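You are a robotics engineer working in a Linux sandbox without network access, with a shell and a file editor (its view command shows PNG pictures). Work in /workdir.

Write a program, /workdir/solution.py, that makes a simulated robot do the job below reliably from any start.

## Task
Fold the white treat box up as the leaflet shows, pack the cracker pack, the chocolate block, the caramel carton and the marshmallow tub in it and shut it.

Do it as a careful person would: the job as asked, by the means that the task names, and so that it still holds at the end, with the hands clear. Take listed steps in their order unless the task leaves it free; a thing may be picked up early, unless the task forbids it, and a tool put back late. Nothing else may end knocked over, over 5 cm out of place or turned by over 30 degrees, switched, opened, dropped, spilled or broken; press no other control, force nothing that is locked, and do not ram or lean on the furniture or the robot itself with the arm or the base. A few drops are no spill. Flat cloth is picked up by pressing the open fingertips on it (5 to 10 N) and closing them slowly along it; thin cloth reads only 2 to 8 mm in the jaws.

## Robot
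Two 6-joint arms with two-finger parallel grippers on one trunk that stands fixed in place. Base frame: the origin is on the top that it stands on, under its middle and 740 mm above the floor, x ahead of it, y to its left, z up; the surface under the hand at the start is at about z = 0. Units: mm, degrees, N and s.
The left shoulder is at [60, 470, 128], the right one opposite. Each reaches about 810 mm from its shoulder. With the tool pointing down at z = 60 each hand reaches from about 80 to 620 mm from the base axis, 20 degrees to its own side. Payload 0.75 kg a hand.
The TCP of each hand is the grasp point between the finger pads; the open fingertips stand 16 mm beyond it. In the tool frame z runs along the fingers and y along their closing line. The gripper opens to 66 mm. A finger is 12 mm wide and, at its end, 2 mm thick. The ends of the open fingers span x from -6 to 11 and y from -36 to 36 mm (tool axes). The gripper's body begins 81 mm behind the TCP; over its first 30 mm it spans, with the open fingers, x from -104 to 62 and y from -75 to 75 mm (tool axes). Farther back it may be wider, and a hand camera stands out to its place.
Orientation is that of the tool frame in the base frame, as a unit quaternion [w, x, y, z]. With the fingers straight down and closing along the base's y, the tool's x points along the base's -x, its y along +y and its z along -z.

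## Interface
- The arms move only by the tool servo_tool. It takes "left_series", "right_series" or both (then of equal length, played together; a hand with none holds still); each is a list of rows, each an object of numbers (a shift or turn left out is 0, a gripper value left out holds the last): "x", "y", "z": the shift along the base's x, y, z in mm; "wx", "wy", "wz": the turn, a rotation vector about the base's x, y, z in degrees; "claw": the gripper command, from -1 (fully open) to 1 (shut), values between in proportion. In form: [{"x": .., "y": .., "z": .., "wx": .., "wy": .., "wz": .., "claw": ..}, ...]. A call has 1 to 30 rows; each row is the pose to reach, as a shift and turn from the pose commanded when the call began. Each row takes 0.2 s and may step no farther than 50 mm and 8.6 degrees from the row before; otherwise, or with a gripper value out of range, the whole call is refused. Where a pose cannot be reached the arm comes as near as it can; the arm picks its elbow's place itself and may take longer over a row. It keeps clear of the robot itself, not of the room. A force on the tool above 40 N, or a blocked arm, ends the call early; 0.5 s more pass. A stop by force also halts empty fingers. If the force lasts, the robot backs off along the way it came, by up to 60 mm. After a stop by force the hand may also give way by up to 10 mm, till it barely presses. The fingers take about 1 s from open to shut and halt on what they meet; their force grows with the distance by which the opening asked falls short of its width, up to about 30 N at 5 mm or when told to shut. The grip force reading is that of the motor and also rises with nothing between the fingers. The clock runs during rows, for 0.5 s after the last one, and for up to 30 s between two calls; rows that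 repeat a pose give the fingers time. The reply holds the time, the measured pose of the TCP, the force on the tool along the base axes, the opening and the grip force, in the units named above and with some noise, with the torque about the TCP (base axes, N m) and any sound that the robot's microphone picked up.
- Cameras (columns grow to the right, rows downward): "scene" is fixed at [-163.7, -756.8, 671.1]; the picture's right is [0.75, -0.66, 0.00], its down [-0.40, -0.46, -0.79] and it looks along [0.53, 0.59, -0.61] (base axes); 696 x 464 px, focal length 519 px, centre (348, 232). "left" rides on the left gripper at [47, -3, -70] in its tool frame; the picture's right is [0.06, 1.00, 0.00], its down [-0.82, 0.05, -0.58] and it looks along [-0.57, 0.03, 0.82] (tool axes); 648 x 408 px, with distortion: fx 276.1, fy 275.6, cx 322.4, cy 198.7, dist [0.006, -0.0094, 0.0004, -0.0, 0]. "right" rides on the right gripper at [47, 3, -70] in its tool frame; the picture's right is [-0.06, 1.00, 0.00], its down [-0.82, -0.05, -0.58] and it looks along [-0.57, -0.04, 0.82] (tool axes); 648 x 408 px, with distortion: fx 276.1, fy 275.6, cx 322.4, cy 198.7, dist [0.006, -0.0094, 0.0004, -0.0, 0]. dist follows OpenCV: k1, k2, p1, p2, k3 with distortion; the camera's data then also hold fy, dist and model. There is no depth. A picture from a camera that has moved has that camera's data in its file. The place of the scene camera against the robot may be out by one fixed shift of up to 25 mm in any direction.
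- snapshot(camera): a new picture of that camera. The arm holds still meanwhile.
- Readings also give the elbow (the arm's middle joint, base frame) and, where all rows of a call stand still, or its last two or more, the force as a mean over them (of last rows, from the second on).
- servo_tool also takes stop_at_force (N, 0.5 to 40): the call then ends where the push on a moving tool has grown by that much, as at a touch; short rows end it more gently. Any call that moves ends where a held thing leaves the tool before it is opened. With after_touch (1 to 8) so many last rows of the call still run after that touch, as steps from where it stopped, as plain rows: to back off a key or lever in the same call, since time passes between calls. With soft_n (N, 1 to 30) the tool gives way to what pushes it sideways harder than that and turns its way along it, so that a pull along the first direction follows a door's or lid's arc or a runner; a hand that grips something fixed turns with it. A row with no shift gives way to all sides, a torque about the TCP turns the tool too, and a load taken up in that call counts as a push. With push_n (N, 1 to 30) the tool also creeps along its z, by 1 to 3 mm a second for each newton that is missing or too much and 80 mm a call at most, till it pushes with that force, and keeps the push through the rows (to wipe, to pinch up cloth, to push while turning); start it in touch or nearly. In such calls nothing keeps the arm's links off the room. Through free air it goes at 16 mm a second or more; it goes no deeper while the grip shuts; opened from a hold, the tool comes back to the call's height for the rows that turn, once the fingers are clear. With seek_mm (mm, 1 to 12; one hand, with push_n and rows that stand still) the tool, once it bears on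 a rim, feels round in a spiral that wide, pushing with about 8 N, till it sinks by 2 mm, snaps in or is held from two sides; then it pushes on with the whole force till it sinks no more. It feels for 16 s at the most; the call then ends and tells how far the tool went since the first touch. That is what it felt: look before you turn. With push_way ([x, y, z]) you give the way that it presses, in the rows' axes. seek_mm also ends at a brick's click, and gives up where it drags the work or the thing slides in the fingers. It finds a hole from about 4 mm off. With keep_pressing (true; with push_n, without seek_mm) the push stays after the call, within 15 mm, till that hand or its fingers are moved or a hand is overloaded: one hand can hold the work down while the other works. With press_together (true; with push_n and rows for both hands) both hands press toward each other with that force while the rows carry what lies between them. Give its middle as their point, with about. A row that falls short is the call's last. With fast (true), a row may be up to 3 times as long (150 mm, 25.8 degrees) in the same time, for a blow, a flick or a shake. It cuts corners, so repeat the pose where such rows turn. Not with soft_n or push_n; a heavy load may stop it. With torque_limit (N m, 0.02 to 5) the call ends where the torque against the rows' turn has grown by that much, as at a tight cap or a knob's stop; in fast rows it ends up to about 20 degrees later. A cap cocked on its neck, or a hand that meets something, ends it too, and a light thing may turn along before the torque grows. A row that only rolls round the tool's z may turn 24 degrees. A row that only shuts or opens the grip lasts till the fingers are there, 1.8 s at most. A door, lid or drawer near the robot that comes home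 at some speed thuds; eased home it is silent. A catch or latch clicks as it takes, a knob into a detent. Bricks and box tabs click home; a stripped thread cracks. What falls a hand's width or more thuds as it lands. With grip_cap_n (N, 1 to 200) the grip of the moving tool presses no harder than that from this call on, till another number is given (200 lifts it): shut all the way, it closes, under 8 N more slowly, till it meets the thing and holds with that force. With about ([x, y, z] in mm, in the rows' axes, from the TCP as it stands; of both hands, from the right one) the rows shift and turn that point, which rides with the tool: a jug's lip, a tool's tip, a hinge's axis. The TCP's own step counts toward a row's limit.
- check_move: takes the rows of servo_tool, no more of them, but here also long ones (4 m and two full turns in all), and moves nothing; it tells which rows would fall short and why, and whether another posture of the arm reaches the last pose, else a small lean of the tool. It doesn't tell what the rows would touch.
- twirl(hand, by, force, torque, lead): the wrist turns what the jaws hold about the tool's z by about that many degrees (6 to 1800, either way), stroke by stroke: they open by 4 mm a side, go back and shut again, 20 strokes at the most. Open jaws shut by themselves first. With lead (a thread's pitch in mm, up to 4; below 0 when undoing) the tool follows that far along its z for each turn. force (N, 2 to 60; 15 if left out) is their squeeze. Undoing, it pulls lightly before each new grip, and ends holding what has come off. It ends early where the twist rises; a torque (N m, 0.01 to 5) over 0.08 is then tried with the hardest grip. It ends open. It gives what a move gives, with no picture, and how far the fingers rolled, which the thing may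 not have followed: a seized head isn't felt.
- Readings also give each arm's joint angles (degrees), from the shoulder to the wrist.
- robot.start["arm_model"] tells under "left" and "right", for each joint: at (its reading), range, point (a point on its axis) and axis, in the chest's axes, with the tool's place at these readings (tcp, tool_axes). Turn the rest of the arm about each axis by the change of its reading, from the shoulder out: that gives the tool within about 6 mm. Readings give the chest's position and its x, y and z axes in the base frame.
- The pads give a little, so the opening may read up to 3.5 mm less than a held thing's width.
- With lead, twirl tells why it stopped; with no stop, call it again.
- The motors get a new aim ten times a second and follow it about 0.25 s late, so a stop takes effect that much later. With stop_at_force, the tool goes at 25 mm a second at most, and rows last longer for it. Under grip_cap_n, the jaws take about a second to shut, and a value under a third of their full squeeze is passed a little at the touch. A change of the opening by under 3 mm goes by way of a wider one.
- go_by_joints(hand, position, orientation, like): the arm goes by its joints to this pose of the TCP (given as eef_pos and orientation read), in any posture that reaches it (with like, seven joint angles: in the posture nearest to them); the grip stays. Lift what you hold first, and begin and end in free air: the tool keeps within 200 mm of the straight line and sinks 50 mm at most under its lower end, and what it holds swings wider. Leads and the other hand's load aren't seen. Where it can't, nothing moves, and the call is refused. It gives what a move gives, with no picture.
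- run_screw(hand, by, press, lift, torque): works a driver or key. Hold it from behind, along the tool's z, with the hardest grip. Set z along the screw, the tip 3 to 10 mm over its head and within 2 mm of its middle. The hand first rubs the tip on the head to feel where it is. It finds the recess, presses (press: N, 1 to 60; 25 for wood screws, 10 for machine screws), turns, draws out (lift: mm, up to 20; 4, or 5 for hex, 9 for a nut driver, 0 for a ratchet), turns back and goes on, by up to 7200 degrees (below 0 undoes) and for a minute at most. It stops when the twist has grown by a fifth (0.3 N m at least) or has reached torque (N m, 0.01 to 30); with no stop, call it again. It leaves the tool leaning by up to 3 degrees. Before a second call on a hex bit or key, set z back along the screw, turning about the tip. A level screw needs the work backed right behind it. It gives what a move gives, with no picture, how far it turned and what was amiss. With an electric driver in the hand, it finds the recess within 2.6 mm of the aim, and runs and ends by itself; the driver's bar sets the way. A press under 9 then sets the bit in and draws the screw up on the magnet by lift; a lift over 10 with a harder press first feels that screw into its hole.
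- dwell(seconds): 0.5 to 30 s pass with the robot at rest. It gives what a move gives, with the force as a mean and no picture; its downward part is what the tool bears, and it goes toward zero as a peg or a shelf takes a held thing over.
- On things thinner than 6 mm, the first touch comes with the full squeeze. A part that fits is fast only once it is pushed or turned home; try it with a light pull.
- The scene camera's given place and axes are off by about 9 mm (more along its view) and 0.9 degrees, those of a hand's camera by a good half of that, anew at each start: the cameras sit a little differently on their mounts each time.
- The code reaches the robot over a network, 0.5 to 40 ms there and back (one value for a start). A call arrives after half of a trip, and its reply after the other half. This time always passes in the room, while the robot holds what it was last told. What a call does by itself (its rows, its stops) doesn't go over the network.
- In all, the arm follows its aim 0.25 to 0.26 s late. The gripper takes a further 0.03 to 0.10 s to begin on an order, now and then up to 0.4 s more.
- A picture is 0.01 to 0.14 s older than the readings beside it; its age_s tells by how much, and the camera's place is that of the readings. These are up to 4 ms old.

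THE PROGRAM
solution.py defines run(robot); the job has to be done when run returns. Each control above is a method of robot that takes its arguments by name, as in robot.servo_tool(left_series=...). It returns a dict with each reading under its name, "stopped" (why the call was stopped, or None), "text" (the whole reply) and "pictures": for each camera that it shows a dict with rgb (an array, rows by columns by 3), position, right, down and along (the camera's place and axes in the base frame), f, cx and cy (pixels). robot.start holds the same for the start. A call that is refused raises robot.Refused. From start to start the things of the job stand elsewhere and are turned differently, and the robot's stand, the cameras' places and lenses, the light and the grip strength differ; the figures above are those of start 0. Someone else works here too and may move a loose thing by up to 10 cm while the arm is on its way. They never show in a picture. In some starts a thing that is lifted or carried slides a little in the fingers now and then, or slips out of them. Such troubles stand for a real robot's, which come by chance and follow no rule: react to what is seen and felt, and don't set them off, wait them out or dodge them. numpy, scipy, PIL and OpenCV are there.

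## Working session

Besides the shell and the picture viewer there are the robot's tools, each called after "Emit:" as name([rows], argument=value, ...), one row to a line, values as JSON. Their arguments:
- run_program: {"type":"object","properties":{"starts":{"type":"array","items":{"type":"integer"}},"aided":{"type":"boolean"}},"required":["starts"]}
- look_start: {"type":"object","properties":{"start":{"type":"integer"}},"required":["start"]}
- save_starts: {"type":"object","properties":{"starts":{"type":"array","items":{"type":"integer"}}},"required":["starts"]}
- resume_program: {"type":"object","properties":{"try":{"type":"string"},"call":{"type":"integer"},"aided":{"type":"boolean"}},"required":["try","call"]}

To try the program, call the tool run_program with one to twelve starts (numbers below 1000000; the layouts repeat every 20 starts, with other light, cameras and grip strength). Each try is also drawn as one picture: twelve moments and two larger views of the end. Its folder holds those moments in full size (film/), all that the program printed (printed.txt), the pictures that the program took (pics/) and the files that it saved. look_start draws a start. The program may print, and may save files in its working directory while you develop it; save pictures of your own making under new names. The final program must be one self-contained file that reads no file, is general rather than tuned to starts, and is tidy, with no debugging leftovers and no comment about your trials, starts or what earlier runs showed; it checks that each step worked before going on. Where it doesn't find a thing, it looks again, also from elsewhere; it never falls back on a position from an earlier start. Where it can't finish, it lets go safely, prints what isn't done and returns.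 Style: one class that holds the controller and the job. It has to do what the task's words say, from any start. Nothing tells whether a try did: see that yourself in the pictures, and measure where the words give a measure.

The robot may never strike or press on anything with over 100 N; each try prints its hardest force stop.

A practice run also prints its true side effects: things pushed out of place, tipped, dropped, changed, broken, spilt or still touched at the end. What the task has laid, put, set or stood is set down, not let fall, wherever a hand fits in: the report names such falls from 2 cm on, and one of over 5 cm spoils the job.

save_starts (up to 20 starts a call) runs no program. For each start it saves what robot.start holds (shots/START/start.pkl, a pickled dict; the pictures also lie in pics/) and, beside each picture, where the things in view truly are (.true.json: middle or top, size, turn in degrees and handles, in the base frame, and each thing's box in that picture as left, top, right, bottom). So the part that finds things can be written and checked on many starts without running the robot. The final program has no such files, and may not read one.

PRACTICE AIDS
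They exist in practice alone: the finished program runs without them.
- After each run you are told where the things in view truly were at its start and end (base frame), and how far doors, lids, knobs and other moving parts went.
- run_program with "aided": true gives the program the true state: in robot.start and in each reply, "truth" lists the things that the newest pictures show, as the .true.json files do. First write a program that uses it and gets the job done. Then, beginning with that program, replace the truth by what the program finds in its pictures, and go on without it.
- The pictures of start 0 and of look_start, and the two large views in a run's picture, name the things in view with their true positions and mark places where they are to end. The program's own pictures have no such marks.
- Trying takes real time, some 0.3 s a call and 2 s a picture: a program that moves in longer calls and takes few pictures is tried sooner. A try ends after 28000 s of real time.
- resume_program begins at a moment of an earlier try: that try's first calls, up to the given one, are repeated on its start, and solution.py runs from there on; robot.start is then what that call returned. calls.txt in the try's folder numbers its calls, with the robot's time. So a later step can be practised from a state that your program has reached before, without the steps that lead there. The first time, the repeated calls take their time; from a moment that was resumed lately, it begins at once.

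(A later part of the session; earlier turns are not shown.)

Emit:
resume_program(try="079_start420", call=683, aided=true)

```text
start 420: the program ran to its end; ended at 1463 s after 40 calls; force stops 0; side effects: treat box is still touched; picture: runs/090_start420/film.png
truly, at the start (base frame, mm): white treat box middle [325.0, -200.0, 2.0], turned -178.0 degrees; cracker pack middle [333.0, 206.0, 15.0], turned -112.0 degrees; white treat box inside top [325.0, -202.0, 3.0], turned -178.0 degrees; chocolate block middle [180.0, 76.0, 10.0], turned -125.0 degrees; caramel carton middle [356.0, 88.0, 15.0], turned 95.0 degrees; marshmallow tub middle [500.0, 114.0, 18.0], turned -9.0 degrees; white treat box inner wall middle [319.0, -25.0, 2.0], turned to 0.0 degrees (shut 90.0, open 0.0); white treat box wall top middle [320.0, -52.0, 2.0], turned to -0.0 degrees (shut 90.0, open 0.0); white treat box front wall middle [321.0, -79.0, 2.0], turned to -0.0 degrees (shut 90.0, open 0.0); white treat box left front ear middle [436.0, -74.0, 2.0], turned to -0.0 degrees (shut 90.0, open 0.0); white treat box left side middle [440.0, -196.0, 2.0], turned to 0.0 degrees (shut 90.0, open 0.0); white treat box right front ear middle [205.0, -81.0, 2.0], turned to -0.0 degrees (shut 90.0, open 0.0); white treat box right side middle [209.0, -204.0, 2.0], turned to 0.0 degrees (shut 90.0, open 0.0); coconut collar middle [350.0, 340.0, 15.0], turned -90.0 degrees; white treat box back wall middle [328.0, -321.0, 2.0], turned to -0.0 degrees (shut 90.0, open 0.0); box leaflet middle [585.0, -242.0, 133.0], turned -87.0 degrees
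truly, at the end (base frame, mm): white treat box middle [252.0, -73.0, 1.0], turned -180.0 degrees; cracker pack middle [331.0, 245.0, 15.0], turned -112.0 degrees; white treat box inside top [252.0, -75.0, 3.0], turned -180.0 degrees; caramel carton middle [572.0, 255.0, 15.0], turned 5.0 degrees; marshmallow tub middle [500.0, 114.0, 18.0], turned -9.0 degrees; white treat box inner wall middle [252.0, 41.0, 66.0], turned to 24.7 degrees (shut 90.0, open 0.0); white treat box wall top middle [252.0, 53.0, 42.0], turned to 43.4 degrees (shut 90.0, open 0.0); white treat box front wall middle [252.0, 39.0, 20.0], turned to 51.0 degrees (shut 90.0, open 0.0); white treat box back wall middle [252.0, -194.0, 2.0], turned to 0.2 degrees (shut 90.0, open 0.0); white treat box left front ear middle [317.0, 19.0, 28.0], turned to 91.7 degrees (shut 90.0, open 0.0); white treat box right back ear middle [185.0, -166.0, 28.0], turned to 90.8 degrees (shut 90.0, open 0.0); white treat box right front ear middle [187.0, 19.0, 28.0], turned to 92.0 degrees (shut 90.0, open 0.0); white treat box left back ear middle [319.0, -165.0, 28.0], turned to 92.8 degrees (shut 90.0, open 0.0); white treat box right side middle [158.0, -73.0, 26.0], turned to 84.1 degrees (shut 90.0, open 0.0); white treat box left side middle [346.0, -73.0, 26.0], turned to 84.9 degrees (shut 90.0, open 0.0); white treat box lid middle [253.0, -310.0, 2.0], turned to -0.2 degrees (shut 90.0, open 0.0)
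truly, parts that move: white treat box inner wall turns from 90 (shut) to 0 (open) degrees: 0 at the start, 0 to 35.6 on the way, 24.7 at the end; white treat box wall top turns from 90 (shut) to 0 (open) degrees: -0 at the start, -0 to 67.4 on the way, 43.4 at the end; white treat box front wall turns from 90 (shut) to 0 (open) degrees: -0 at the start, -0 to 91 on the way, 51 at the end; white treat box left front ear turns from 90 (shut) to 0 (open) degrees: -0 at the start, -0 to 95.4 on the way, 91.7 at the end; white treat box left side turns from 90 (shut) to 0 (open) degrees: 0 at the start, 0 to 85.5 on the way, 84.9 at the end; white treat box right front ear turns from 90 (shut) to 0 (open) degrees: -0 at the start, -0 to 97.3 on the way, 92 at the end; white treat box right side turns from 90 (shut) to 0 (open) degrees: 0 at the start, 0 to 85.6 on the way, 84.1 at the end; white treat box back wall turns from 90 (shut) to 0 (open) degrees: -0 at the start, -0 to 0.2 on the way, 0.2 at the end
```

```bash
cd /workdir/src; grep -v "t-3[6-9] w 6" ../runs/090*/out.txt
```

```text
763 L [-1.3 84.7 62.6] off [ 9.1 26.2 -4.1] t-43 w 36.5 g 0.1 [-5.  9. 16.] R 22.9 88.9 41.9 18.3 92.9 93.6 81.7 80.6
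764 L [-7.2 99.8 85.6] off [-7.2 -0.2 -4.4] t-42 w 66.1 g 0.0 [ 2. -3. -2.] R 22.6 45.5 43.3 23.3 91.7 92.0 81.7 80.6
764 --- 0 0 14 -7
766 L [ 1.9 82.  64.7] off [ 1.9  2.1 -2. ] t-47 w 66.1 g 0.1 [-2.  3. -2.] R 22.5 80.9 43.4 24.5 91.7 92.0 83.2 82.8
767 L [ 1.3 92.3 44. ] off [ 1.1  3.5 -5.7] t-40 w 38.0 g 1.6 [-5.  8.  4.] R 22.2 76.7 65.4 32.5 93.1 94.9 83.3 83.1
768 L [  0.6 106.3  64.8] off [ 0.3 -1.4  0.3] t-48 w 65.7 g 0.5 [ 5. -5. -1.] R 23.0 50.4 43.4 24.6 91.7 92.0 83.3 83.1
768 --- -2 3 14 -7
770 L [ 0.8 77.8 69.4] off [ 0.6  0.1 -0.3] t-48 w 66.1 g 0.7 [-1.  4.  0.] R 21.9 87.3 43.3 24.5 91.7 92.0 83.3 83.1
771 L [ 2.  90.5 44.8] off [ 1.8  3.7 -7.9] t-40 w 38.0 g 0.5 [-5.  8.  2.] R 23.0 79.9 62.9 31.3 91.7 92.1 83.1 82.9
772 L [  0.6 105.   68.5] off [ 0.3 -0.7  0.9] t-48 w 65.7 g 0.1 [-0. -0. -1.] R 21.3 52.3 43.4 24.6 91.7 92.0 83.1 83.0
772 --- -2 3 4 -7
774 L [ 0.8 78.9 68.3] off [ 0.7  1.2 -1.4] t-48 w 65.7 g 1.2 [ 4. -1. -1.] R 22.2 85.8 43.3 24.5 91.7 92.0 83.1 83.0
775 L [ 0.5 90.9 44.1] off [ 0.3  4.1 -8.6] t-40 w 38.0 g 1.1 [-4.  8.  4.] R 22.3 79.0 64.1 31.8 92.9 93.6 83.2 83.1
776 L [ -0.1 105.   65.8] off [-0.4 -0.7 -1.7] t-48 w 66.1 g 0.0 [ 2. -4. -0.] R 23.1 52.4 43.4 24.6 91.7 92.0 83.2 83.1
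776 --- -3 5 14 -7
778 L [ 0.2 80.2 70.3] off [ 0.4  3.7 -1.4] t-47 w 66.1 g 0.0 [-2.  6. -2.] R 22.5 84.0 43.3 24.5 91.7 92.0 83.2 83.1
779 L [ 1.2 83.5 62. ] off [ 1.4 -2.   7.3] t-42 w 36.1 g 0.1 [-6.  9. 16.] R 21.1 90.9 42.5 24.5 94.8 94.7 83.2 83.1
780 L [ -1.4 105.1  69.9] off [-1.2  0.6  0.3] t-48 w 66.1 g 0.1 [ 2. -4. -0.] R 21.4 51.5 43.4 24.7 91.7 92.0 83.2 83.1
780 --- -3 5 4 -7
782 L [ 1.1 76.3 71.2] off [ 1.4 -0.2 -0.5] t-48 w 66.1 g 0.1 [-0.  2. -0.] R 22.1 89.3 42.7 24.5 92.4 92.4 83.2 83.1
783 L [ 1.  89.7 45.5] off [ 1.2  4.1 -9.2] t-40 w 36.9 g 0.5 [-4.  8.  3.] R 22.0 81.0 61.5 30.5 91.7 92.0 83.1 83.0
784 L [ -0.  103.2  70. ] off [ 0.1 -1.4  0.5] t-48 w 65.7 g 0.2 [ 2. -3. -1.] R 22.6 54.8 43.4 24.6 91.7 92.0 83.1 83.0
784 --- -3 5 4 -10
786 L [ 0.3 78.8 65.9] off [ 0.5  2.1 -2.8] t-48 w 65.7 g 0.9 [ 2.  0. -2.] R 22.0 85.2 43.4 24.6 91.7 92.0 83.3 83.2
787 L [-1.  90.6 44.3] off [ -0.8   5.  -10.4] t-40 w 37.6 g 1.1 [-5.  9.  4.] R 21.6 79.0 64.3 32.0 92.7 93.0 83.3 83.3
788 L [ -0.2 104.5  65.5] off [-0. -0. -4.] t-48 w 66.1 g 0.1 [ 5. -5. -1.] R 21.8 52.8 43.4 24.6 91.7 92.0 83.3 83.3
788 --- -4 7 4 -10
790 L [-0.2 75.  68.4] off [ 0.  -0.7 -2.3] t-48 w 66.1 g 0.1 [ 0. -0. -1.] R 21.0 91.0 42.4 24.6 95.4 95.4 83.3 83.3
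791 L [-0.3 89.  44.5] off [ -0.1   4.4 -12.2] t-40 w 37.6 g 0.4 [-4.  8.  5.] R 21.6 81.5 62.6 31.4 91.9 92.2 83.3 83.2
792 L [ -0.1 103.4  67.8] off [ 0.  -0.1 -3.7] t-48 w 66.1 g 0.0 [ 3. -2. -1.] R 21.0 54.5 43.4 24.6 91.7 92.0 83.3 83.3
792 --- 3 -4 4 -10
794 L [ 0.2 81.4 57.6] off [ 0.6 -1.1 -2.1] t-48 w 66.1 g 0.0 [-1.  2. -2.] R 21.5 79.8 43.3 24.6 91.7 92.0 84.9 84.1
795 L [-0.5 91.1 40.6] off [-0.1 -0.3 -5.1] t-41 w 37.6 g 1.8 [-4.  6.  6.] R 22.0 79.7 67.4 35.6 93.9 96.8 85.5 85.6
796 L [  0.4 108.7  61.1] off [ 0.8 -1.7  0.6] t-48 w 65.7 g 0.1 [ 2. -1. -1.] R 22.2 51.0 43.4 24.7 91.7 92.0 84.9 84.1
796 --- -3 -4 4 -10
798 L [ 0.3 77.1 59.5] off [ 0.7  0.5 -0.2] t-48 w 66.1 g 1.5 [ 4. -3.  0.] R 21.4 87.4 43.4 24.6 91.7 92.0 84.9 84.1
799 L [-0.3 88.1 40.2] off [ 0.1  2.7 -5.5] t-41 w 37.6 g 1.6 [-4.  7.  6.] R 21.4 84.5 65.8 34.4 93.4 97.3 85.2 85.5
800 L [  0.7 104.1  59.4] off [ 1.1 -0.3 -1.2] t-48 w 65.7 g 0.1 [ 6. -6. -3.] R 21.5 51.0 43.4 24.7 91.7 92.0 84.9 84.1
```

```bash
cd /workdir/src; python - <<'E'
from ed import *
sub('f_fold.py','''                  *(self.behind_front(wall, -7, wall / 25, np.interp(wall, (50, 80), (-38, -48)))
                    for wall in range(18, 85, 6)), step=12, slippery=True)''','''                  *(self.behind_front(wall, np.interp(wall, (50, 80), (-7, -10)), wall / 25,
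                                      np.interp(wall, (50, 80), (-38, -48)))
                    for wall in range(18, 85, 6)), step=12, slippery=True)''')
sub('f_fold.py','*map(astride, bends), settle=0,','*map(astride, bends), jaw=4, settle=0,')
E
python show.py 080_start420 686 720 l IW | cut -c1-120; python show.py 080_start420 287 311 r LS | cut -c1-120;  python show.py 080_start420 528 532 lr LFE | cut -c1-180
```

```text
688 L[-0.3 169.4 11.3] off[-1 0 1] t-4.1 F[-1 2 -3] w66.1 g0 box[240 -76 0] IW=0  
689 L[0.3 168.3 2.1] off[0 9 0] t-2.8 F[-6 15 25] w66.1 g0 IW=0  
690 L[0.6 168.1 2.1] off[0 0 0] t-2.4 F[5 -11 2] w65.7 g0 box[240 -78 0] IW=0 STOP 
691 L[0.6 168.1 2.1] off[0 0 0] t-2.4 F[4 -10 1] w65.7 g0 IW=0  
692 L[-0.5 172. 98.9] off[-1 4 -1] t-1.8 F[2 -4 1] w66.1 g0 IW=0  
693 L[-81.2 209.6 149.7] off[0 3 0] t0.0 F[3 -6 4] w66.1 g0 IW=0  
695 L[-82.5 102.4 148.6] off[-2 6 -1] t0.5 F[-1 3 -2] w66.1 g0 IW=0  
697 L[-19.7 155.3 84.3] off[1 3 -1] t0.2 F[2 -6 0] w66.1 g0 IW=0  
700 L[-1.6 171.8 8.7] off[-1 3 -2] t-3.6 F[1 -3 -1] w66.1 g0 IW=0  
701 L[-0.9 170.2 2.2] off[0 10 0] t-2.7 F[-8 17 25] w66.1 g0 IW=0  
702 L[-0.5 169.2 2.1] off[0 0 0] t-2.3 F[3 -8 -2] w65.4 g0 box[241 -80 0] IW=0 STOP 
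703 L[-0.5 169.4 2.1] off[0 0 0] t-2.4 F[1 -5 1] w65.7 g0 IW=0  
704 L[-1.5 170.7 97.5] off[-1 2 -2] t-2.1 F[2 -3 -1] w65.7 g0 IW=0  
705 L[-81.6 207.1 148.9] off[0 2 -1] t0.0 F[1 -2 2] w65.7 g0 IW=0  
707 L[-82.2 99.6 147.7] off[-1 4 -2] t0.3 F[-1 4 -2] w65.7 g0 IW=0  
709 L[-20.9 151. 84.8] off[0 0 0] t-0.0 F[2 -2 0] w65.7 g0 IW=0  
712 L[-2.3 170.2 8.1] off[-1 1 -3] t-3.9 F[2 -3 -2] w65.7 g0 IW=0  
713 L[-0.3 169.5 2.5] off[1 9 0] t-3.1 F[-8 15 25] w66.1 g1 IW=0  
714 L[0.6 166.6 2.4] off[2 5 1] t-1.9 F[-6 15 23] w60.4 g9 box[241 -81 0] IW=0  
715 L[-0.2 165.9 9.6] off[2 0 0] t12.2 F[-2 14 20] w58.9 g15 IW=9  
716 L[0.1 165.6 15.8] off[2 2 -1] t26.5 F[-4 18 22] w53.6 g12 IW=20  
717 L[-0.2 165.3 18.9] off[1 3 -3] t41.5 F[-4 19 18] w43.7 g0 box[241 -85 0] IW=12  
718 L[-1.1 182. 3.2] off[2 2 0] t0.1 F[1 -2 8] w65.7 g0 box[241 -92 -1] IW=12  
719 L[-1.8 172.3 69.8] off[1 2 2] t0.2 F[-4 9 -2] w65.7 g0 IW=12  
720 L[-82.3 217.1 152.6] off[1 0 3] t-0.1 F[-1 3 -2] w65.7 g0 IW=12  
287 R[102.5 0.8 1.9] off[0 0 0] t1.5 F[-2 -3 20] w65.4 g0 box[224 -78 1] LS=29  
288 R[100.6 0.6 1.6] off[-1 0 -1] t1.7 F[-2 -4 22] w61.6 g4 LS=29  
289 R[97.9 0.7 10.6] off[0 1 0] t-15.2 F[7 8 17] w53.2 g7 LS=56  
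290 R[95. 0.6 14.9] off[2 0 -1] t-28.6 F[8 10 16] w46.0 g5 LS=74  
291 R[93.6 0.3 17.8] off[0 0 0] t-43.2 F[-1 -1 2] w39.1 g2 box[220 -79 1] LS=90 STOP 
292 R[104.9 -0.2 17.4] off[9 -3 4] t-43.4 F[4 -1 28] w38.0 g9 box[208 -81 2] LS=74  
293 R[104.8 -0.2 17.3] off[14 -3 9] t-43.8 F[6 1 34] w38.0 g9 LS=74  
294 R[100.2 0.3 23.6] off[0 0 0] t-44.8 F[-3 -4 8] w25.8 g15 box[212 -79 2] LS=87 STOP 
295 R[110.4 0.1 24.9] off[0 1 1] t-44.9 F[1 0 0] w36.9 g0 box[202 -80 3] LS=47  
296 R[110.9 -3.7 92. ] off[1 -3 -8] t-44.2 F[0 2 -1] w36.9 g0 LS=47  
297 R[56.7 -61.7 134.9] off[0 -2 -5] t0.4 F[-1 1 0] w65.7 g0 LS=47  
299 R[166.1 -64.3 134.5] off[0 -2 -5] t0.8 F[1 1 1] w65.7 g0 LS=47  
301 R[112. -5. 67.6] off[-1 -4 -7] t0.5 F[-2 -2 -1] w65.7 g0 LS=47  
304 R[0.7 -167.2 25.2] off[1 -3 -4] t0.5 F[0 -1 3] w65.7 g0 LS=47  
305 R[-0. -166.7 7.4] off[0 -2 -9] t0.8 F[1 1 -4] w65.7 g0 LS=47  
306 R[-0.1 -166.4 5.1] off[0 -2 1] t0.1 F[1 2 0] w65.7 g0 LS=47  
307 R[-0.2 -166.7 5.3] off[0 -2 1] t0.1 F[2 1 0] w65.7 g0 LS=47  
308 R[-0.2 -166.7 5.3] off[0 -2 1] t0.2 F[2 0 0] w65.7 g0 LS=47  
309 R[-0.7 -166.6 5.2] off[-1 -2 1] t0.2 F[1 1 1] w65.7 g0 LS=47  
310 R[0.6 -165.2 5.2] off[0 0 0] t0.4 F[-1 -2 2] w65.4 g0 box[218 -78 2] LS=46 STOP 
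311 R[0.6 -165.2 5.3] off[0 0 0] t0.4 F[-2 -2 2] w65.4 g0 LS=46  
529 L[42.7 121.5 72.9] off[2 3 -2] t-0.1 F[-1 2 0] w65.7 g0 R[-13.2 -39.2 38.7] off[2 1 9] t-9.6 F[0 1 4] w65.7 g0 box[245 -75 2] LFE=-12  
530 L[42.7 121.4 73. ] off[2 3 -2] t-0.0 F[0 1 -1] w65.7 g0 R[-15.2 -40.1 22.6] off[0 0 6] t-9.2 F[-4 -5 -2] w65.7 g0 LFE=-12  
531 L[40.9 118.9 73.1] off[2 3 -2] t-0.0 F[1 -4 2] w65.7 g0 R[-12.3 -38.8 12. ] off[0 0 0] t-9.6 F[-2 -4 4] w65.7 g0 box[247 -72 2] LFE=-12 STOP 
532 L[41.2 118.6 73. ] off[2 3 -2] t-0.0 F[2 -4 2] w65.7 g0 R[-12.4 -38.9 12.1] off[0 0 0] t-9.8 F[-1 -3 2] w65.7 g0 LFE=-12  
```

```bash
cd /workdir/src; ./fin.sh; cd ..; python -m py_compile solution.py; diff solution_079.py solution.py; cp solution.py solution_091.py; cp -r src src_091; ls runs | sed 's/.*start//' | sort -un | awk '$1>=400' | tr '\n' ' '
```

```text
294,295c294,296
<         """Moves hands through their waypoints. A stop raises InterruptedError, but for the
<         card leaving the jaws in a slippery move."""
---
>         """Moves hands through their waypoints. A stop slackens both arms and raises
>         InterruptedError. If only the card left the jaws in a slippery move, the other hand takes
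>         up its push again and the move goes on."""
312,315c313,321
<             for hand in ways if stop else ():
<                 self.rebase(hand)
<             if stop and not (slippery and "left the tool" in stop):
<                 raise InterruptedError(stop)
---
>             if stop:
>                 holds = {hand: [self.goal[hand]] for hand in HANDS
>                          if hand not in ways and self.goal[hand][3].any()}
>                 for hand in HANDS:
>                     self.rebase(hand)
>                 if not (slippery and "left the tool" in stop):
>                     raise InterruptedError(stop)
>                 if holds:
>                     self.move_both(holds)
1261c1267,1268
<                   *(self.behind_front(wall, -7, wall / 25, np.interp(wall, (50, 80), (-38, -48)))
---
>                   *(self.behind_front(wall, np.interp(wall, (50, 80), (-7, -10)), wall / 25,
>                                       np.interp(wall, (50, 80), (-38, -48)))
1264c1271
<             self.move(LEFT, *map(astride, bends), settle=0, slippery=True)
---
>             self.move(LEFT, *map(astride, bends), jaw=4, settle=0, slippery=True)
1269,1270c1276
<         """Pinches the foot of the inner wall home, rocking so that its tabs ride over the floor,
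<         and strokes it down so that they catch in their slots."""
---
>         """Pinches the foot of the inner wall home, rocking so that its tabs ride over the floor."""
1276,1277c1282,1294
<                 self.move(LEFT, self.at(0, 94, 4, DOWN, 0, (0, 3, -18)), self.at(0, 94, 4, DOWN, 20),
<                           step=2, jaw=5, slippery=True, grip_cap_n=13)
---
>                 self.stroke_front()
>                 break
>         self.move(LEFT, self.at(0, 93, 8, DOWN, 20, NO_FORCE), self.at(0, 93, 10, DOWN, OPEN),
>                   slippery=True)
> 
>     def stroke_front(self):
>         """Strokes the pinched inner wall down; each stroke works its tabs deeper into their slots."""
>         for z in 5, 8, 8:
>             self.move(LEFT, self.at(0, 94, z, DOWN, 0, (0, 3, -18)), self.at(0, 94, z, DOWN, 20),
>                       step=2, jaw=5, slippery=True, grip_cap_n=13)
>             self.move(LEFT, self.at(0, 91, 22, DOWN, 20, NO_FORCE), self.at(0, 91, 22, DOWN, 0),
>                       step=4, jaw=5, settle=4, slippery=True, grip_cap_n=200)
>             if "click" in self.heard or self.opening(LEFT) > 11:
400 401 402 403 405 407 409 412 413 415 417 418 420 423 424 426 428 430 431 433 434 435 436 439 
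```

Emit:
run_program(starts=[440,441,442,444,445,447,449,451,452,455,457,458])

```text
start 440: the program ran to its end; ended at 2600 s after 1319 calls; force stops 3, the hardest at 40 N; side effects: none; picture: runs/091_start440/film.png
truly, at the start (base frame, mm): white treat box middle [325.0, -200.0, 2.0], turned -178.0 degrees; cracker pack middle [333.0, 206.0, 15.0], turned -112.0 degrees; white treat box inside top [325.0, -202.0, 3.0], turned -178.0 degrees; chocolate block middle [180.0, 76.0, 10.0], turned -125.0 degrees; caramel carton middle [356.0, 88.0, 15.0], turned 95.0 degrees; marshmallow tub middle [500.0, 114.0, 18.0], turned -9.0 degrees; white treat box inner wall middle [319.0, -25.0, 2.0], turned to 0.0 degrees (shut 90.0, open 0.0); white treat box front wall middle [321.0, -79.0, 2.0], turned to -0.0 degrees (shut 90.0, open 0.0); white treat box right side middle [209.0, -204.0, 2.0], turned to 0.0 degrees (shut 90.0, open 0.0); white treat box wall top middle [320.0, -52.0, 2.0], turned to -0.0 degrees (shut 90.0, open 0.0); white treat box left side middle [440.0, -196.0, 2.0], turned to 0.0 degrees (shut 90.0, open 0.0); white treat box right front ear middle [205.0, -81.0, 2.0], turned to -0.0 degrees (shut 90.0, open 0.0); white treat box left front ear middle [436.0, -74.0, 2.0], turned to -0.0 degrees (shut 90.0, open 0.0); white treat box back wall middle [328.0, -321.0, 2.0], turned to -0.0 degrees (shut 90.0, open 0.0); white treat box right back ear middle [213.0, -324.0, 2.0], turned to 0.0 degrees (shut 90.0, open 0.0); white treat box left back ear middle [444.0, -317.0, 2.0], turned to 0.0 degrees (shut 90.0, open 0.0)
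truly, at the end (base frame, mm): white treat box inside top [296.0, 86.0, 3.0], turned -178.0 degrees; palm crown middle [230.0, 340.0, 13.0], turned -90.0 degrees; white treat box wall top middle [293.0, 182.0, 50.0], turned to 87.8 degrees (shut 90.0, open 0.0); coconut collar middle [350.0, 340.0, 15.0], turned -90.0 degrees; small trunk ring middle [210.0, 445.0, 8.0], turned -90.0 degrees; medium trunk ring middle [290.0, 445.0, 8.0], turned -90.0 degrees; white treat box front wall middle [293.0, 185.0, 26.0], turned to 89.4 degrees (shut 90.0, open 0.0); white treat box inner wall middle [294.0, 178.0, 26.0], turned to 91.4 degrees (shut 90.0, open 0.0); white treat box lid flap middle [294.0, 173.0, 23.0], turned to 85.2 degrees (shut 90.0, open 0.0); large trunk ring middle [375.0, 445.0, 8.0], turned -90.0 degrees; top shoot middle [460.0, 377.0, 29.0], turned -90.0 degrees; small trunk ring middle [210.0, 530.0, 8.0], turned -90.0 degrees; medium trunk ring middle [290.0, 530.0, 8.0], turned -90.0 degrees; small coconut middle [460.0, 429.0, 21.0], turned -90.0 degrees; white treat box lid middle [296.0, 81.0, 46.0], turned to 94.5 degrees (shut 90.0, open 0.0); white treat box right side middle [204.0, 86.0, 26.0], turned to 89.6 degrees (shut 90.0, open 0.0)
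truly, parts that move: white treat box inner wall turns from 90 (shut) to 0 (open) degrees: 0 at the start, -0.7 to 110 on the way, 91.4 at the end; white treat box front wall turns from 90 (shut) to 0 (open) degrees: -0 at the start, -0.2 to 90.5 on the way, 89.4 at the end; white treat box right side turns from 90 (shut) to 0 (open) degrees: 0 at the start, 0 to 150.8 on the way, 89.6 at the end; white treat box wall top turns from 90 (shut) to 0 (open) degrees: -0 at the start, -2.2 to 96.4 on the way, 87.8 at the end; white treat box left side turns from 90 (shut) to 0 (open) degrees: 0 at the start, 0 to 151.5 on the way, 89.6 at the end; white treat box right front ear turns from 90 (shut) to 0 (open) degrees: -0 at the start, -41.7 to 172 on the way, 89.6 at the end; white treat box left front ear turns from 90 (shut) to 0 (open) degrees: -0 at the start, -42.3 to 172 on the way, 89.6 at the end; white treat box back wall turns from 90 (shut) to 0 (open) degrees: -0 at the start, -0.6 to 90.5 on the way, 87.5 at the end
Starting the step anew: stopped in row 3 (right hand): the force on the tool passed its limit at 40 N (the readings are from after the stop); the commanded pose is now the measured one
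Starting the step anew: stopped in row 3 (right hand): the force on the tool passed its limit at 40 N (the readings are from after the stop); the commanded pose is now the measured one
Starting the step anew: stopped in row 2 (right hand): the force on the tool passed its limit at 40 N (the readings are from after the stop); the commanded pose is now the measured one

start 441: the program ran to its end; ended at 2444 s after 1253 calls; force stops 3, the hardest at 40 N; side effects: none; picture: runs/091_start441/film.png
truly, at the start (base frame, mm): white treat box middle [153.0, -191.0, 2.0], turned 170.0 degrees; cracker pack middle [220.0, 80.0, 15.0], turned -123.0 degrees; white treat box inside top [153.0, -192.0, 3.0], turned 170.0 degrees; chocolate block middle [247.0, 212.0, 10.0], turned 99.0 degrees; caramel carton middle [362.0, 268.0, 15.0], turned -88.0 degrees; marshmallow tub middle [360.0, -4.0, 18.0], turned -44.0 degrees; white treat box left front ear middle [288.0, -90.0, 2.0], turned to -0.0 degrees (shut 90.0, open 0.0); box leaflet middle [532.0, -169.0, 133.0], turned -89.0 degrees; white treat box left side middle [267.0, -211.0, 2.0], turned to 0.0 degrees (shut 90.0, open 0.0); white treat box front wall middle [174.0, -72.0, 2.0], turned to -0.0 degrees (shut 90.0, open 0.0); white treat box wall top middle [179.0, -45.0, 2.0], turned to -0.0 degrees (shut 90.0, open 0.0); white treat box inner wall middle [184.0, -18.0, 2.0], turned to 0.0 degrees (shut 90.0, open 0.0); white treat box left back ear middle [246.0, -329.0, 2.0], turned to 0.0 degrees (shut 90.0, open 0.0); white treat box right front ear middle [61.0, -50.0, 2.0], turned to -0.0 degrees (shut 90.0, open 0.0); coconut collar middle [300.0, 390.0, 15.0], turned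 -90.0 degrees; white treat box back wall middle [132.0, -309.0, 2.0], turned to -0.0 degrees (shut 90.0, open 0.0)
truly, at the end (base frame, mm): white treat box wall top middle [292.0, 178.0, 50.0], turned to 88.9 degrees (shut 90.0, open 0.0); coconut collar middle [300.0, 390.0, 15.0], turned -90.0 degrees; palm crown middle [180.0, 390.0, 13.0], turned -90.0 degrees; white treat box front wall middle [292.0, 181.0, 26.0], turned to 89.4 degrees (shut 90.0, open 0.0); white treat box inner wall middle [292.0, 174.0, 26.0], turned to 90.3 degrees (shut 90.0, open 0.0); white treat box lid flap middle [292.0, 169.0, 24.0], turned to 86.1 degrees (shut 90.0, open 0.0); medium trunk ring middle [240.0, 495.0, 8.0], turned -90.0 degrees; top shoot middle [410.0, 427.0, 29.0], turned -90.0 degrees; large trunk ring middle [325.0, 495.0, 8.0], turned -90.0 degrees; small trunk ring middle [160.0, 495.0, 8.0], turned -90.0 degrees; small coconut middle [410.0, 479.0, 21.0], turned -90.0 degrees; white treat box lid middle [296.0, 78.0, 47.0], turned to 93.7 degrees (shut 90.0, open 0.0); white treat box right side middle [204.0, 81.0, 26.0], turned to 89.5 degrees (shut 90.0, open 0.0); white treat box right lid wing middle [208.0, 77.0, 28.0], turned to 89.8 degrees (shut 90.0, open 0.0); coconut holder middle [410.0, 505.0, 7.0], turned -90.0 degrees; small coconut middle [410.0, 531.0, 21.0], turned -90.0 degrees
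truly, parts that move: white treat box left front ear turns from 90 (shut) to 0 (open) degrees: -0 at the start, -50.3 to 172 on the way, 89.6 at the end; white treat box left side turns from 90 (shut) to 0 (open) degrees: 0 at the start, 0 to 151.7 on the way, 89.5 at the end; white treat box front wall turns from 90 (shut) to 0 (open) degrees: -0 at the start, -0.2 to 90.5 on the way, 89.4 at the end; white treat box wall top turns from 90 (shut) to 0 (open) degrees: -0 at the start, -3.9 to 96.4 on the way, 88.9 at the end; white treat box inner wall turns from 90 (shut) to 0 (open) degrees: 0 at the start, 0 to 109.3 on the way, 90.3 at the end; white treat box left back ear turns from 90 (shut) to 0 (open) degrees: 0 at the start, -50.8 to 167.6 on the way, 90.3 at the end; white treat box right front ear turns from 90 (shut) to 0 (open) degrees: -0 at the start, -42.2 to 172 on the way, 89.6 at the end; white treat box back wall turns from 90 (shut) to 0 (open) degrees: -0 at the start, -0.5 to 90.6 on the way, 88.1 at the end
Starting the step anew: stopped in row 4 (right hand): the force on the tool passed its limit at 40 N (the readings are from after the stop); the commanded pose is now the measured one
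Starting the step anew: stopped in row 3 (right hand): the force on the tool passed its limit at 40 N (the readings are from after the stop); the commanded pose is now the measured one
Starting the step anew: stopped in row 2 (right hand): the force on the tool passed its limit at 40 N (the readings are from after the stop); the commanded pose is now the measured one

start 442: the program ran to its end; ended at 2450 s after 1243 calls; force stops 1, the hardest at 40 N; side effects: none; picture: runs/091_start442/film.png
truly, at the start (base frame, mm): white treat box middle [235.0, -217.0, 2.0], turned -157.0 degrees; cracker pack middle [438.0, 182.0, 15.0], turned 121.0 degrees; white treat box inside top [236.0, -219.0, 3.0], turned -157.0 degrees; chocolate block middle [175.0, 133.0, 10.0], turned -17.0 degrees; caramel carton middle [342.0, 43.0, 15.0], turned 113.0 degrees; marshmallow tub middle [471.0, 73.0, 18.0], turned 74.0 degrees; white treat box left front ear middle [292.0, -59.0, 2.0], turned to -0.0 degrees (shut 90.0, open 0.0); white treat box left side middle [341.0, -171.0, 2.0], turned to 0.0 degrees (shut 90.0, open 0.0); white treat box left back ear middle [389.0, -282.0, 2.0], turned to 0.0 degrees (shut 90.0, open 0.0); white treat box back wall middle [283.0, -328.0, 2.0], turned to -0.0 degrees (shut 90.0, open 0.0); box leaflet middle [587.0, -285.0, 133.0], turned -92.0 degrees; white treat box inner wall middle [165.0, -57.0, 2.0], turned to 0.0 degrees (shut 90.0, open 0.0); white treat box wall top middle [176.0, -81.0, 2.0], turned to -0.0 degrees (shut 90.0, open 0.0); white treat box left lid wing middle [427.0, -395.0, 2.0], turned to 0.0 degrees (shut 90.0, open 0.0); white treat box front wall middle [187.0, -107.0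, 2.0], turned to -0.0 degrees (shut 90.0, open 0.0); white treat box lid middle [329.0, -434.0, 2.0], turned to 0.0 degrees (shut 90.0, open 0.0)
truly, at the end (base frame, mm): white treat box inside top [295.0, 78.0, 3.0], turned -179.0 degrees; palm crown middle [230.0, 340.0, 13.0], turned -90.0 degrees; white treat box wall top middle [293.0, 173.0, 50.0], turned to 83.3 degrees (shut 90.0, open 0.0); coconut collar middle [350.0, 340.0, 15.0], turned -90.0 degrees; medium trunk ring middle [290.0, 445.0, 8.0], turned -90.0 degrees; small trunk ring middle [210.0, 445.0, 8.0], turned -90.0 degrees; white treat box front wall middle [293.0, 177.0, 26.0], turned to 89.4 degrees (shut 90.0, open 0.0); white treat box inner wall middle [293.0, 169.0, 27.0], turned to 95.8 degrees (shut 90.0, open 0.0); white treat box lid flap middle [293.0, 165.0, 23.0], turned to 85.8 degrees (shut 90.0, open 0.0); large trunk ring middle [375.0, 445.0, 8.0], turned -90.0 degrees; top shoot middle [460.0, 377.0, 29.0], turned -90.0 degrees; medium trunk ring middle [290.0, 530.0, 8.0], turned -90.0 degrees; small trunk ring middle [210.0, 530.0, 8.0], turned -90.0 degrees; small coconut middle [460.0, 429.0, 21.0], turned -90.0 degrees; white treat box lid middle [295.0, 73.0, 46.0], turned to 94.1 degrees (shut 90.0, open 0.0); large trunk ring middle [375.0, 530.0, 8.0], turned -90.0 degrees
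truly, parts that move: white treat box left front ear turns from 90 (shut) to 0 (open) degrees: -0 at the start, -31.1 to 168 on the way, 89.6 at the end; white treat box left side turns from 90 (shut) to 0 (open) degrees: 0 at the start, 0 to 149.8 on the way, 89.5 at the end; white treat box left back ear turns from 90 (shut) to 0 (open) degrees: 0 at the start, -31.3 to 172 on the way, 90.3 at the end; white treat box back wall turns from 90 (shut) to 0 (open) degrees: -0 at the start, -0.3 to 90.5 on the way, 88 at the end; white treat box inner wall turns from 90 (shut) to 0 (open) degrees: 0 at the start, -0.2 to 109.9 on the way, 95.8 at the end; white treat box wall top turns from 90 (shut) to 0 (open) degrees: -0 at the start, -1.1 to 87.8 on the way, 83.3 at the end; white treat box left lid wing turns from 90 (shut) to 0 (open) degrees: 0 at the start, 0 to 172 on the way, 95.9 at the end; white treat box front wall turns from 90 (shut) to 0 (open) degrees: -0 at the start, -0.2 to 90.5 on the way, 89.4 at the end
Starting the step anew: stopped in row 11 (left hand): the force on the tool passed its limit at 40 N (the readings are from after the stop); the commanded pose is now the measured one

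start 444: the program ran to its end; ended at 2459 s after 1238 calls; force stops 1, the hardest at 40 N; side effects: none; picture: runs/091_start444/film.png
truly, at the start (base frame, mm): white treat box middle [192.0, -269.0, 2.0], turned 177.0 degrees; cracker pack middle [263.0, 56.0, 15.0], turned -35.0 degrees; white treat box inside top [192.0, -271.0, 3.0], turned 177.0 degrees; chocolate block middle [392.0, -145.0, 10.0], turned -94.0 degrees; caramel carton middle [376.0, 75.0, 15.0], turned -71.0 degrees; marshmallow tub middle [463.0, 136.0, 18.0], turned 96.0 degrees; box leaflet middle [595.0, -262.0, 133.0], turned -92.0 degrees; white treat box left side middle [307.0, -275.0, 2.0], turned to 0.0 degrees (shut 90.0, open 0.0); white treat box inner wall middle [201.0, -95.0, 2.0], turned to 0.0 degrees (shut 90.0, open 0.0); white treat box wall top middle [200.0, -121.0, 2.0], turned to -0.0 degrees (shut 90.0, open 0.0); white treat box left front ear middle [314.0, -153.0, 2.0], turned to -0.0 degrees (shut 90.0, open 0.0); white treat box left back ear middle [301.0, -395.0, 2.0], turned to 0.0 degrees (shut 90.0, open 0.0); white treat box front wall middle [198.0, -149.0, 2.0], turned to -0.0 degrees (shut 90.0, open 0.0); white treat box right front ear middle [83.0, -141.0, 2.0], turned to -0.0 degrees (shut 90.0, open 0.0); white treat box left lid wing middle [285.0, -514.0, 2.0], turned to 0.0 degrees (shut 90.0, open 0.0); white treat box back wall middle [186.0, -390.0, 2.0], turned to -0.0 degrees (shut 90.0, open 0.0)
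truly, at the end (base frame, mm): palm crown middle [230.0, 290.0, 13.0], turned -90.0 degrees; small trunk ring middle [210.0, 395.0, 8.0], turned -90.0 degrees; medium trunk ring middle [290.0, 395.0, 8.0], turned -90.0 degrees; white treat box wall top middle [290.0, 173.0, 50.0], turned to 84.0 degrees (shut 90.0, open 0.0); coconut collar middle [350.0, 290.0, 15.0], turned -90.0 degrees; white treat box front wall middle [291.0, 176.0, 26.0], turned to 89.4 degrees (shut 90.0, open 0.0); white treat box inner wall middle [290.0, 169.0, 27.0], turned to 95.1 degrees (shut 90.0, open 0.0); large trunk ring middle [375.0, 395.0, 8.0], turned -90.0 degrees; white treat box lid flap middle [290.0, 165.0, 23.0], turned to 86.7 degrees (shut 90.0, open 0.0); small trunk ring middle [210.0, 480.0, 8.0], turned -90.0 degrees; medium trunk ring middle [290.0, 480.0, 8.0], turned -90.0 degrees; top shoot middle [460.0, 327.0, 29.0], turned -90.0 degrees; large trunk ring middle [375.0, 480.0, 8.0], turned -90.0 degrees; small coconut middle [460.0, 379.0, 21.0], turned -90.0 degrees; small coconut middle [460.0, 431.0, 21.0], turned -90.0 degrees; coconut holder middle [460.0, 405.0, 7.0], turned -90.0 degrees
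truly, parts that move: white treat box left side turns from 90 (shut) to 0 (open) degrees: 0 at the start, 0 to 149.6 on the way, 89.5 at the end; white treat box inner wall turns from 90 (shut) to 0 (open) degrees: 0 at the start, 0 to 109.5 on the way, 95.1 at the end; white treat box wall top turns from 90 (shut) to 0 (open) degrees: -0 at the start, -1.1 to 91.3 on the way, 84 at the end; white treat box left front ear turns from 90 (shut) to 0 (open) degrees: -0 at the start, -29.8 to 172 on the way, 89.6 at the end; white treat box left back ear turns from 90 (shut) to 0 (open) degrees: 0 at the start, -30 to 172 on the way, 91 at the end; white treat box front wall turns from 90 (shut) to 0 (open) degrees: -0 at the start, -0.2 to 90.5 on the way, 89.4 at the end; white treat box right front ear turns from 90 (shut) to 0 (open) degrees: -0 at the start, -25.4 to 172 on the way, 89.6 at the end; white treat box left lid wing turns from 90 (shut) to 0 (open) degrees: 0 at the start, 0 to 172 on the way, 94.9 at the end
Starting the step anew: stopped in row 12 (left hand): the held thing left the tool; the commanded pose is now the measured one
Starting the step anew: stopped in row 2 (right hand): the force on the tool passed its limit at 40 N (the readings are from after the stop); the commanded pose is now the measured one

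start 445: the program ran to its end; ended at 2151 s after 1113 calls; force stops 0; side effects: none; picture: runs/091_start445/film.png
truly, at the start (base frame, mm): white treat box middle [258.0, -138.0, 2.0], turned -156.0 degrees; cracker pack middle [290.0, 191.0, 15.0], turned -57.0 degrees; white treat box inside top [259.0, -139.0, 3.0], turned -156.0 degrees; chocolate block middle [301.0, 284.0, 10.0], turned 168.0 degrees; caramel carton middle [428.0, 179.0, 15.0], turned -39.0 degrees; marshmallow tub middle [59.0, 137.0, 18.0], turned -31.0 degrees; white treat box left front ear middle [314.0, 21.0, 2.0], turned to -0.0 degrees (shut 90.0, open 0.0); white treat box front wall middle [209.0, -27.0, 2.0], turned to -0.0 degrees (shut 90.0, open 0.0); white treat box wall top middle [198.0, -2.0, 2.0], turned to -0.0 degrees (shut 90.0, open 0.0); white treat box inner wall middle [187.0, 22.0, 2.0], turned to 0.0 degrees (shut 90.0, open 0.0); white treat box left side middle [364.0, -91.0, 2.0], turned to 0.0 degrees (shut 90.0, open 0.0); white treat box right front ear middle [103.0, -73.0, 2.0], turned to -0.0 degrees (shut 90.0, open 0.0); white treat box right side middle [153.0, -184.0, 2.0], turned to 0.0 degrees (shut 90.0, open 0.0); white treat box left back ear middle [413.0, -201.0, 2.0], turned to 0.0 degrees (shut 90.0, open 0.0); white treat box back wall middle [307.0, -248.0, 2.0], turned to -0.0 degrees (shut 90.0, open 0.0); box leaflet middle [592.0, -92.0, 133.0], turned -90.0 degrees
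truly, at the end (base frame, mm): white treat box middle [308.0, 89.0, 2.0], turned -178.0 degrees; white treat box inside top [308.0, 87.0, 3.0], turned -178.0 degrees; white treat box wall top middle [304.0, 182.0, 50.0], turned to 87.5 degrees (shut 90.0, open 0.0); palm crown middle [230.0, 440.0, 13.0], turned -90.0 degrees; white treat box front wall middle [304.0, 186.0, 26.0], turned to 89.4 degrees (shut 90.0, open 0.0); white treat box inner wall middle [305.0, 178.0, 26.0], turned to 91.7 degrees (shut 90.0, open 0.0); white treat box lid flap middle [305.0, 174.0, 23.0], turned to 86.6 degrees (shut 90.0, open 0.0); coconut collar middle [350.0, 440.0, 15.0], turned -90.0 degrees; white treat box lid middle [308.0, 83.0, 46.0], turned to 93.4 degrees (shut 90.0, open 0.0); small trunk ring middle [210.0, 545.0, 8.0], turned -90.0 degrees; medium trunk ring middle [290.0, 545.0, 8.0], turned -90.0 degrees; white treat box right side middle [216.0, 85.0, 26.0], turned to 89.6 degrees (shut 90.0, open 0.0); white treat box right lid wing middle [221.0, 82.0, 27.0], turned to 89.3 degrees (shut 90.0, open 0.0); top shoot middle [460.0, 477.0, 29.0], turned -90.0 degrees; large trunk ring middle [375.0, 545.0, 8.0], turned -90.0 degrees; white treat box left lid wing middle [393.0, 88.0, 27.0], turned to 95.1 degrees (shut 90.0, open 0.0)
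truly, parts that move: white treat box left front ear turns from 90 (shut) to 0 (open) degrees: -0 at the start, -36.2 to 172 on the way, 89.6 at the end; white treat box front wall turns from 90 (shut) to 0 (open) degrees: -0 at the start, -0.2 to 90.4 on the way, 89.4 at the end; white treat box wall top turns from 90 (shut) to 0 (open) degrees: -0 at the start, -1.7 to 94.5 on the way, 87.5 at the end; white treat box inner wall turns from 90 (shut) to 0 (open) degrees: 0 at the start, 0 to 109.9 on the way, 91.7 at the end; white treat box left side turns from 90 (shut) to 0 (open) degrees: 0 at the start, 0 to 151.1 on the way, 89.6 at the end; white treat box right front ear turns from 90 (shut) to 0 (open) degrees: -0 at the start, -33.5 to 172 on the way, 89.6 at the end; white treat box right side turns from 90 (shut) to 0 (open) degrees: 0 at the start, 0 to 150.5 on the way, 89.6 at the end; white treat box left back ear turns from 90 (shut) to 0 (open) degrees: 0 at the start, -36.4 to 172 on the way, 92.6 at the end
Starting the step anew: the cracker pack is no longer under the hand

start 447: the program ran to its end; ended at 2394 s after 1215 calls; force stops 0; side effects: none; picture: runs/091_start447/film.png
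truly, at the start (base frame, mm): white treat box middle [239.0, -193.0, 2.0], turned 167.0 degrees; cracker pack middle [493.0, 166.0, 15.0], turned 114.0 degrees; white treat box inside top [239.0, -195.0, 3.0], turned 167.0 degrees; chocolate block middle [345.0, 208.0, 10.0], turned -172.0 degrees; caramel carton middle [394.0, 36.0, 15.0], turned -178.0 degrees; marshmallow tub middle [220.0, 194.0, 18.0], turned -21.0 degrees; white treat box left front ear middle [379.0, -100.0, 2.0], turned to -0.0 degrees (shut 90.0, open 0.0); white treat box front wall middle [266.0, -76.0, 2.0], turned to -0.0 degrees (shut 90.0, open 0.0); white treat box wall top middle [272.0, -49.0, 2.0], turned to -0.0 degrees (shut 90.0, open 0.0); white treat box inner wall middle [278.0, -23.0, 2.0], turned to 0.0 degrees (shut 90.0, open 0.0); white treat box left side middle [352.0, -219.0, 2.0], turned to 0.0 degrees (shut 90.0, open 0.0); white treat box right front ear middle [154.0, -48.0, 2.0], turned to -0.0 degrees (shut 90.0, open 0.0); box leaflet middle [584.0, -186.0, 133.0], turned -88.0 degrees; coconut collar middle [350.0, 390.0, 15.0], turned -90.0 degrees; white treat box right side middle [126.0, -167.0, 2.0], turned to 0.0 degrees (shut 90.0, open 0.0); white treat box left back ear middle [324.0, -337.0, 2.0], turned to 0.0 degrees (shut 90.0, open 0.0)
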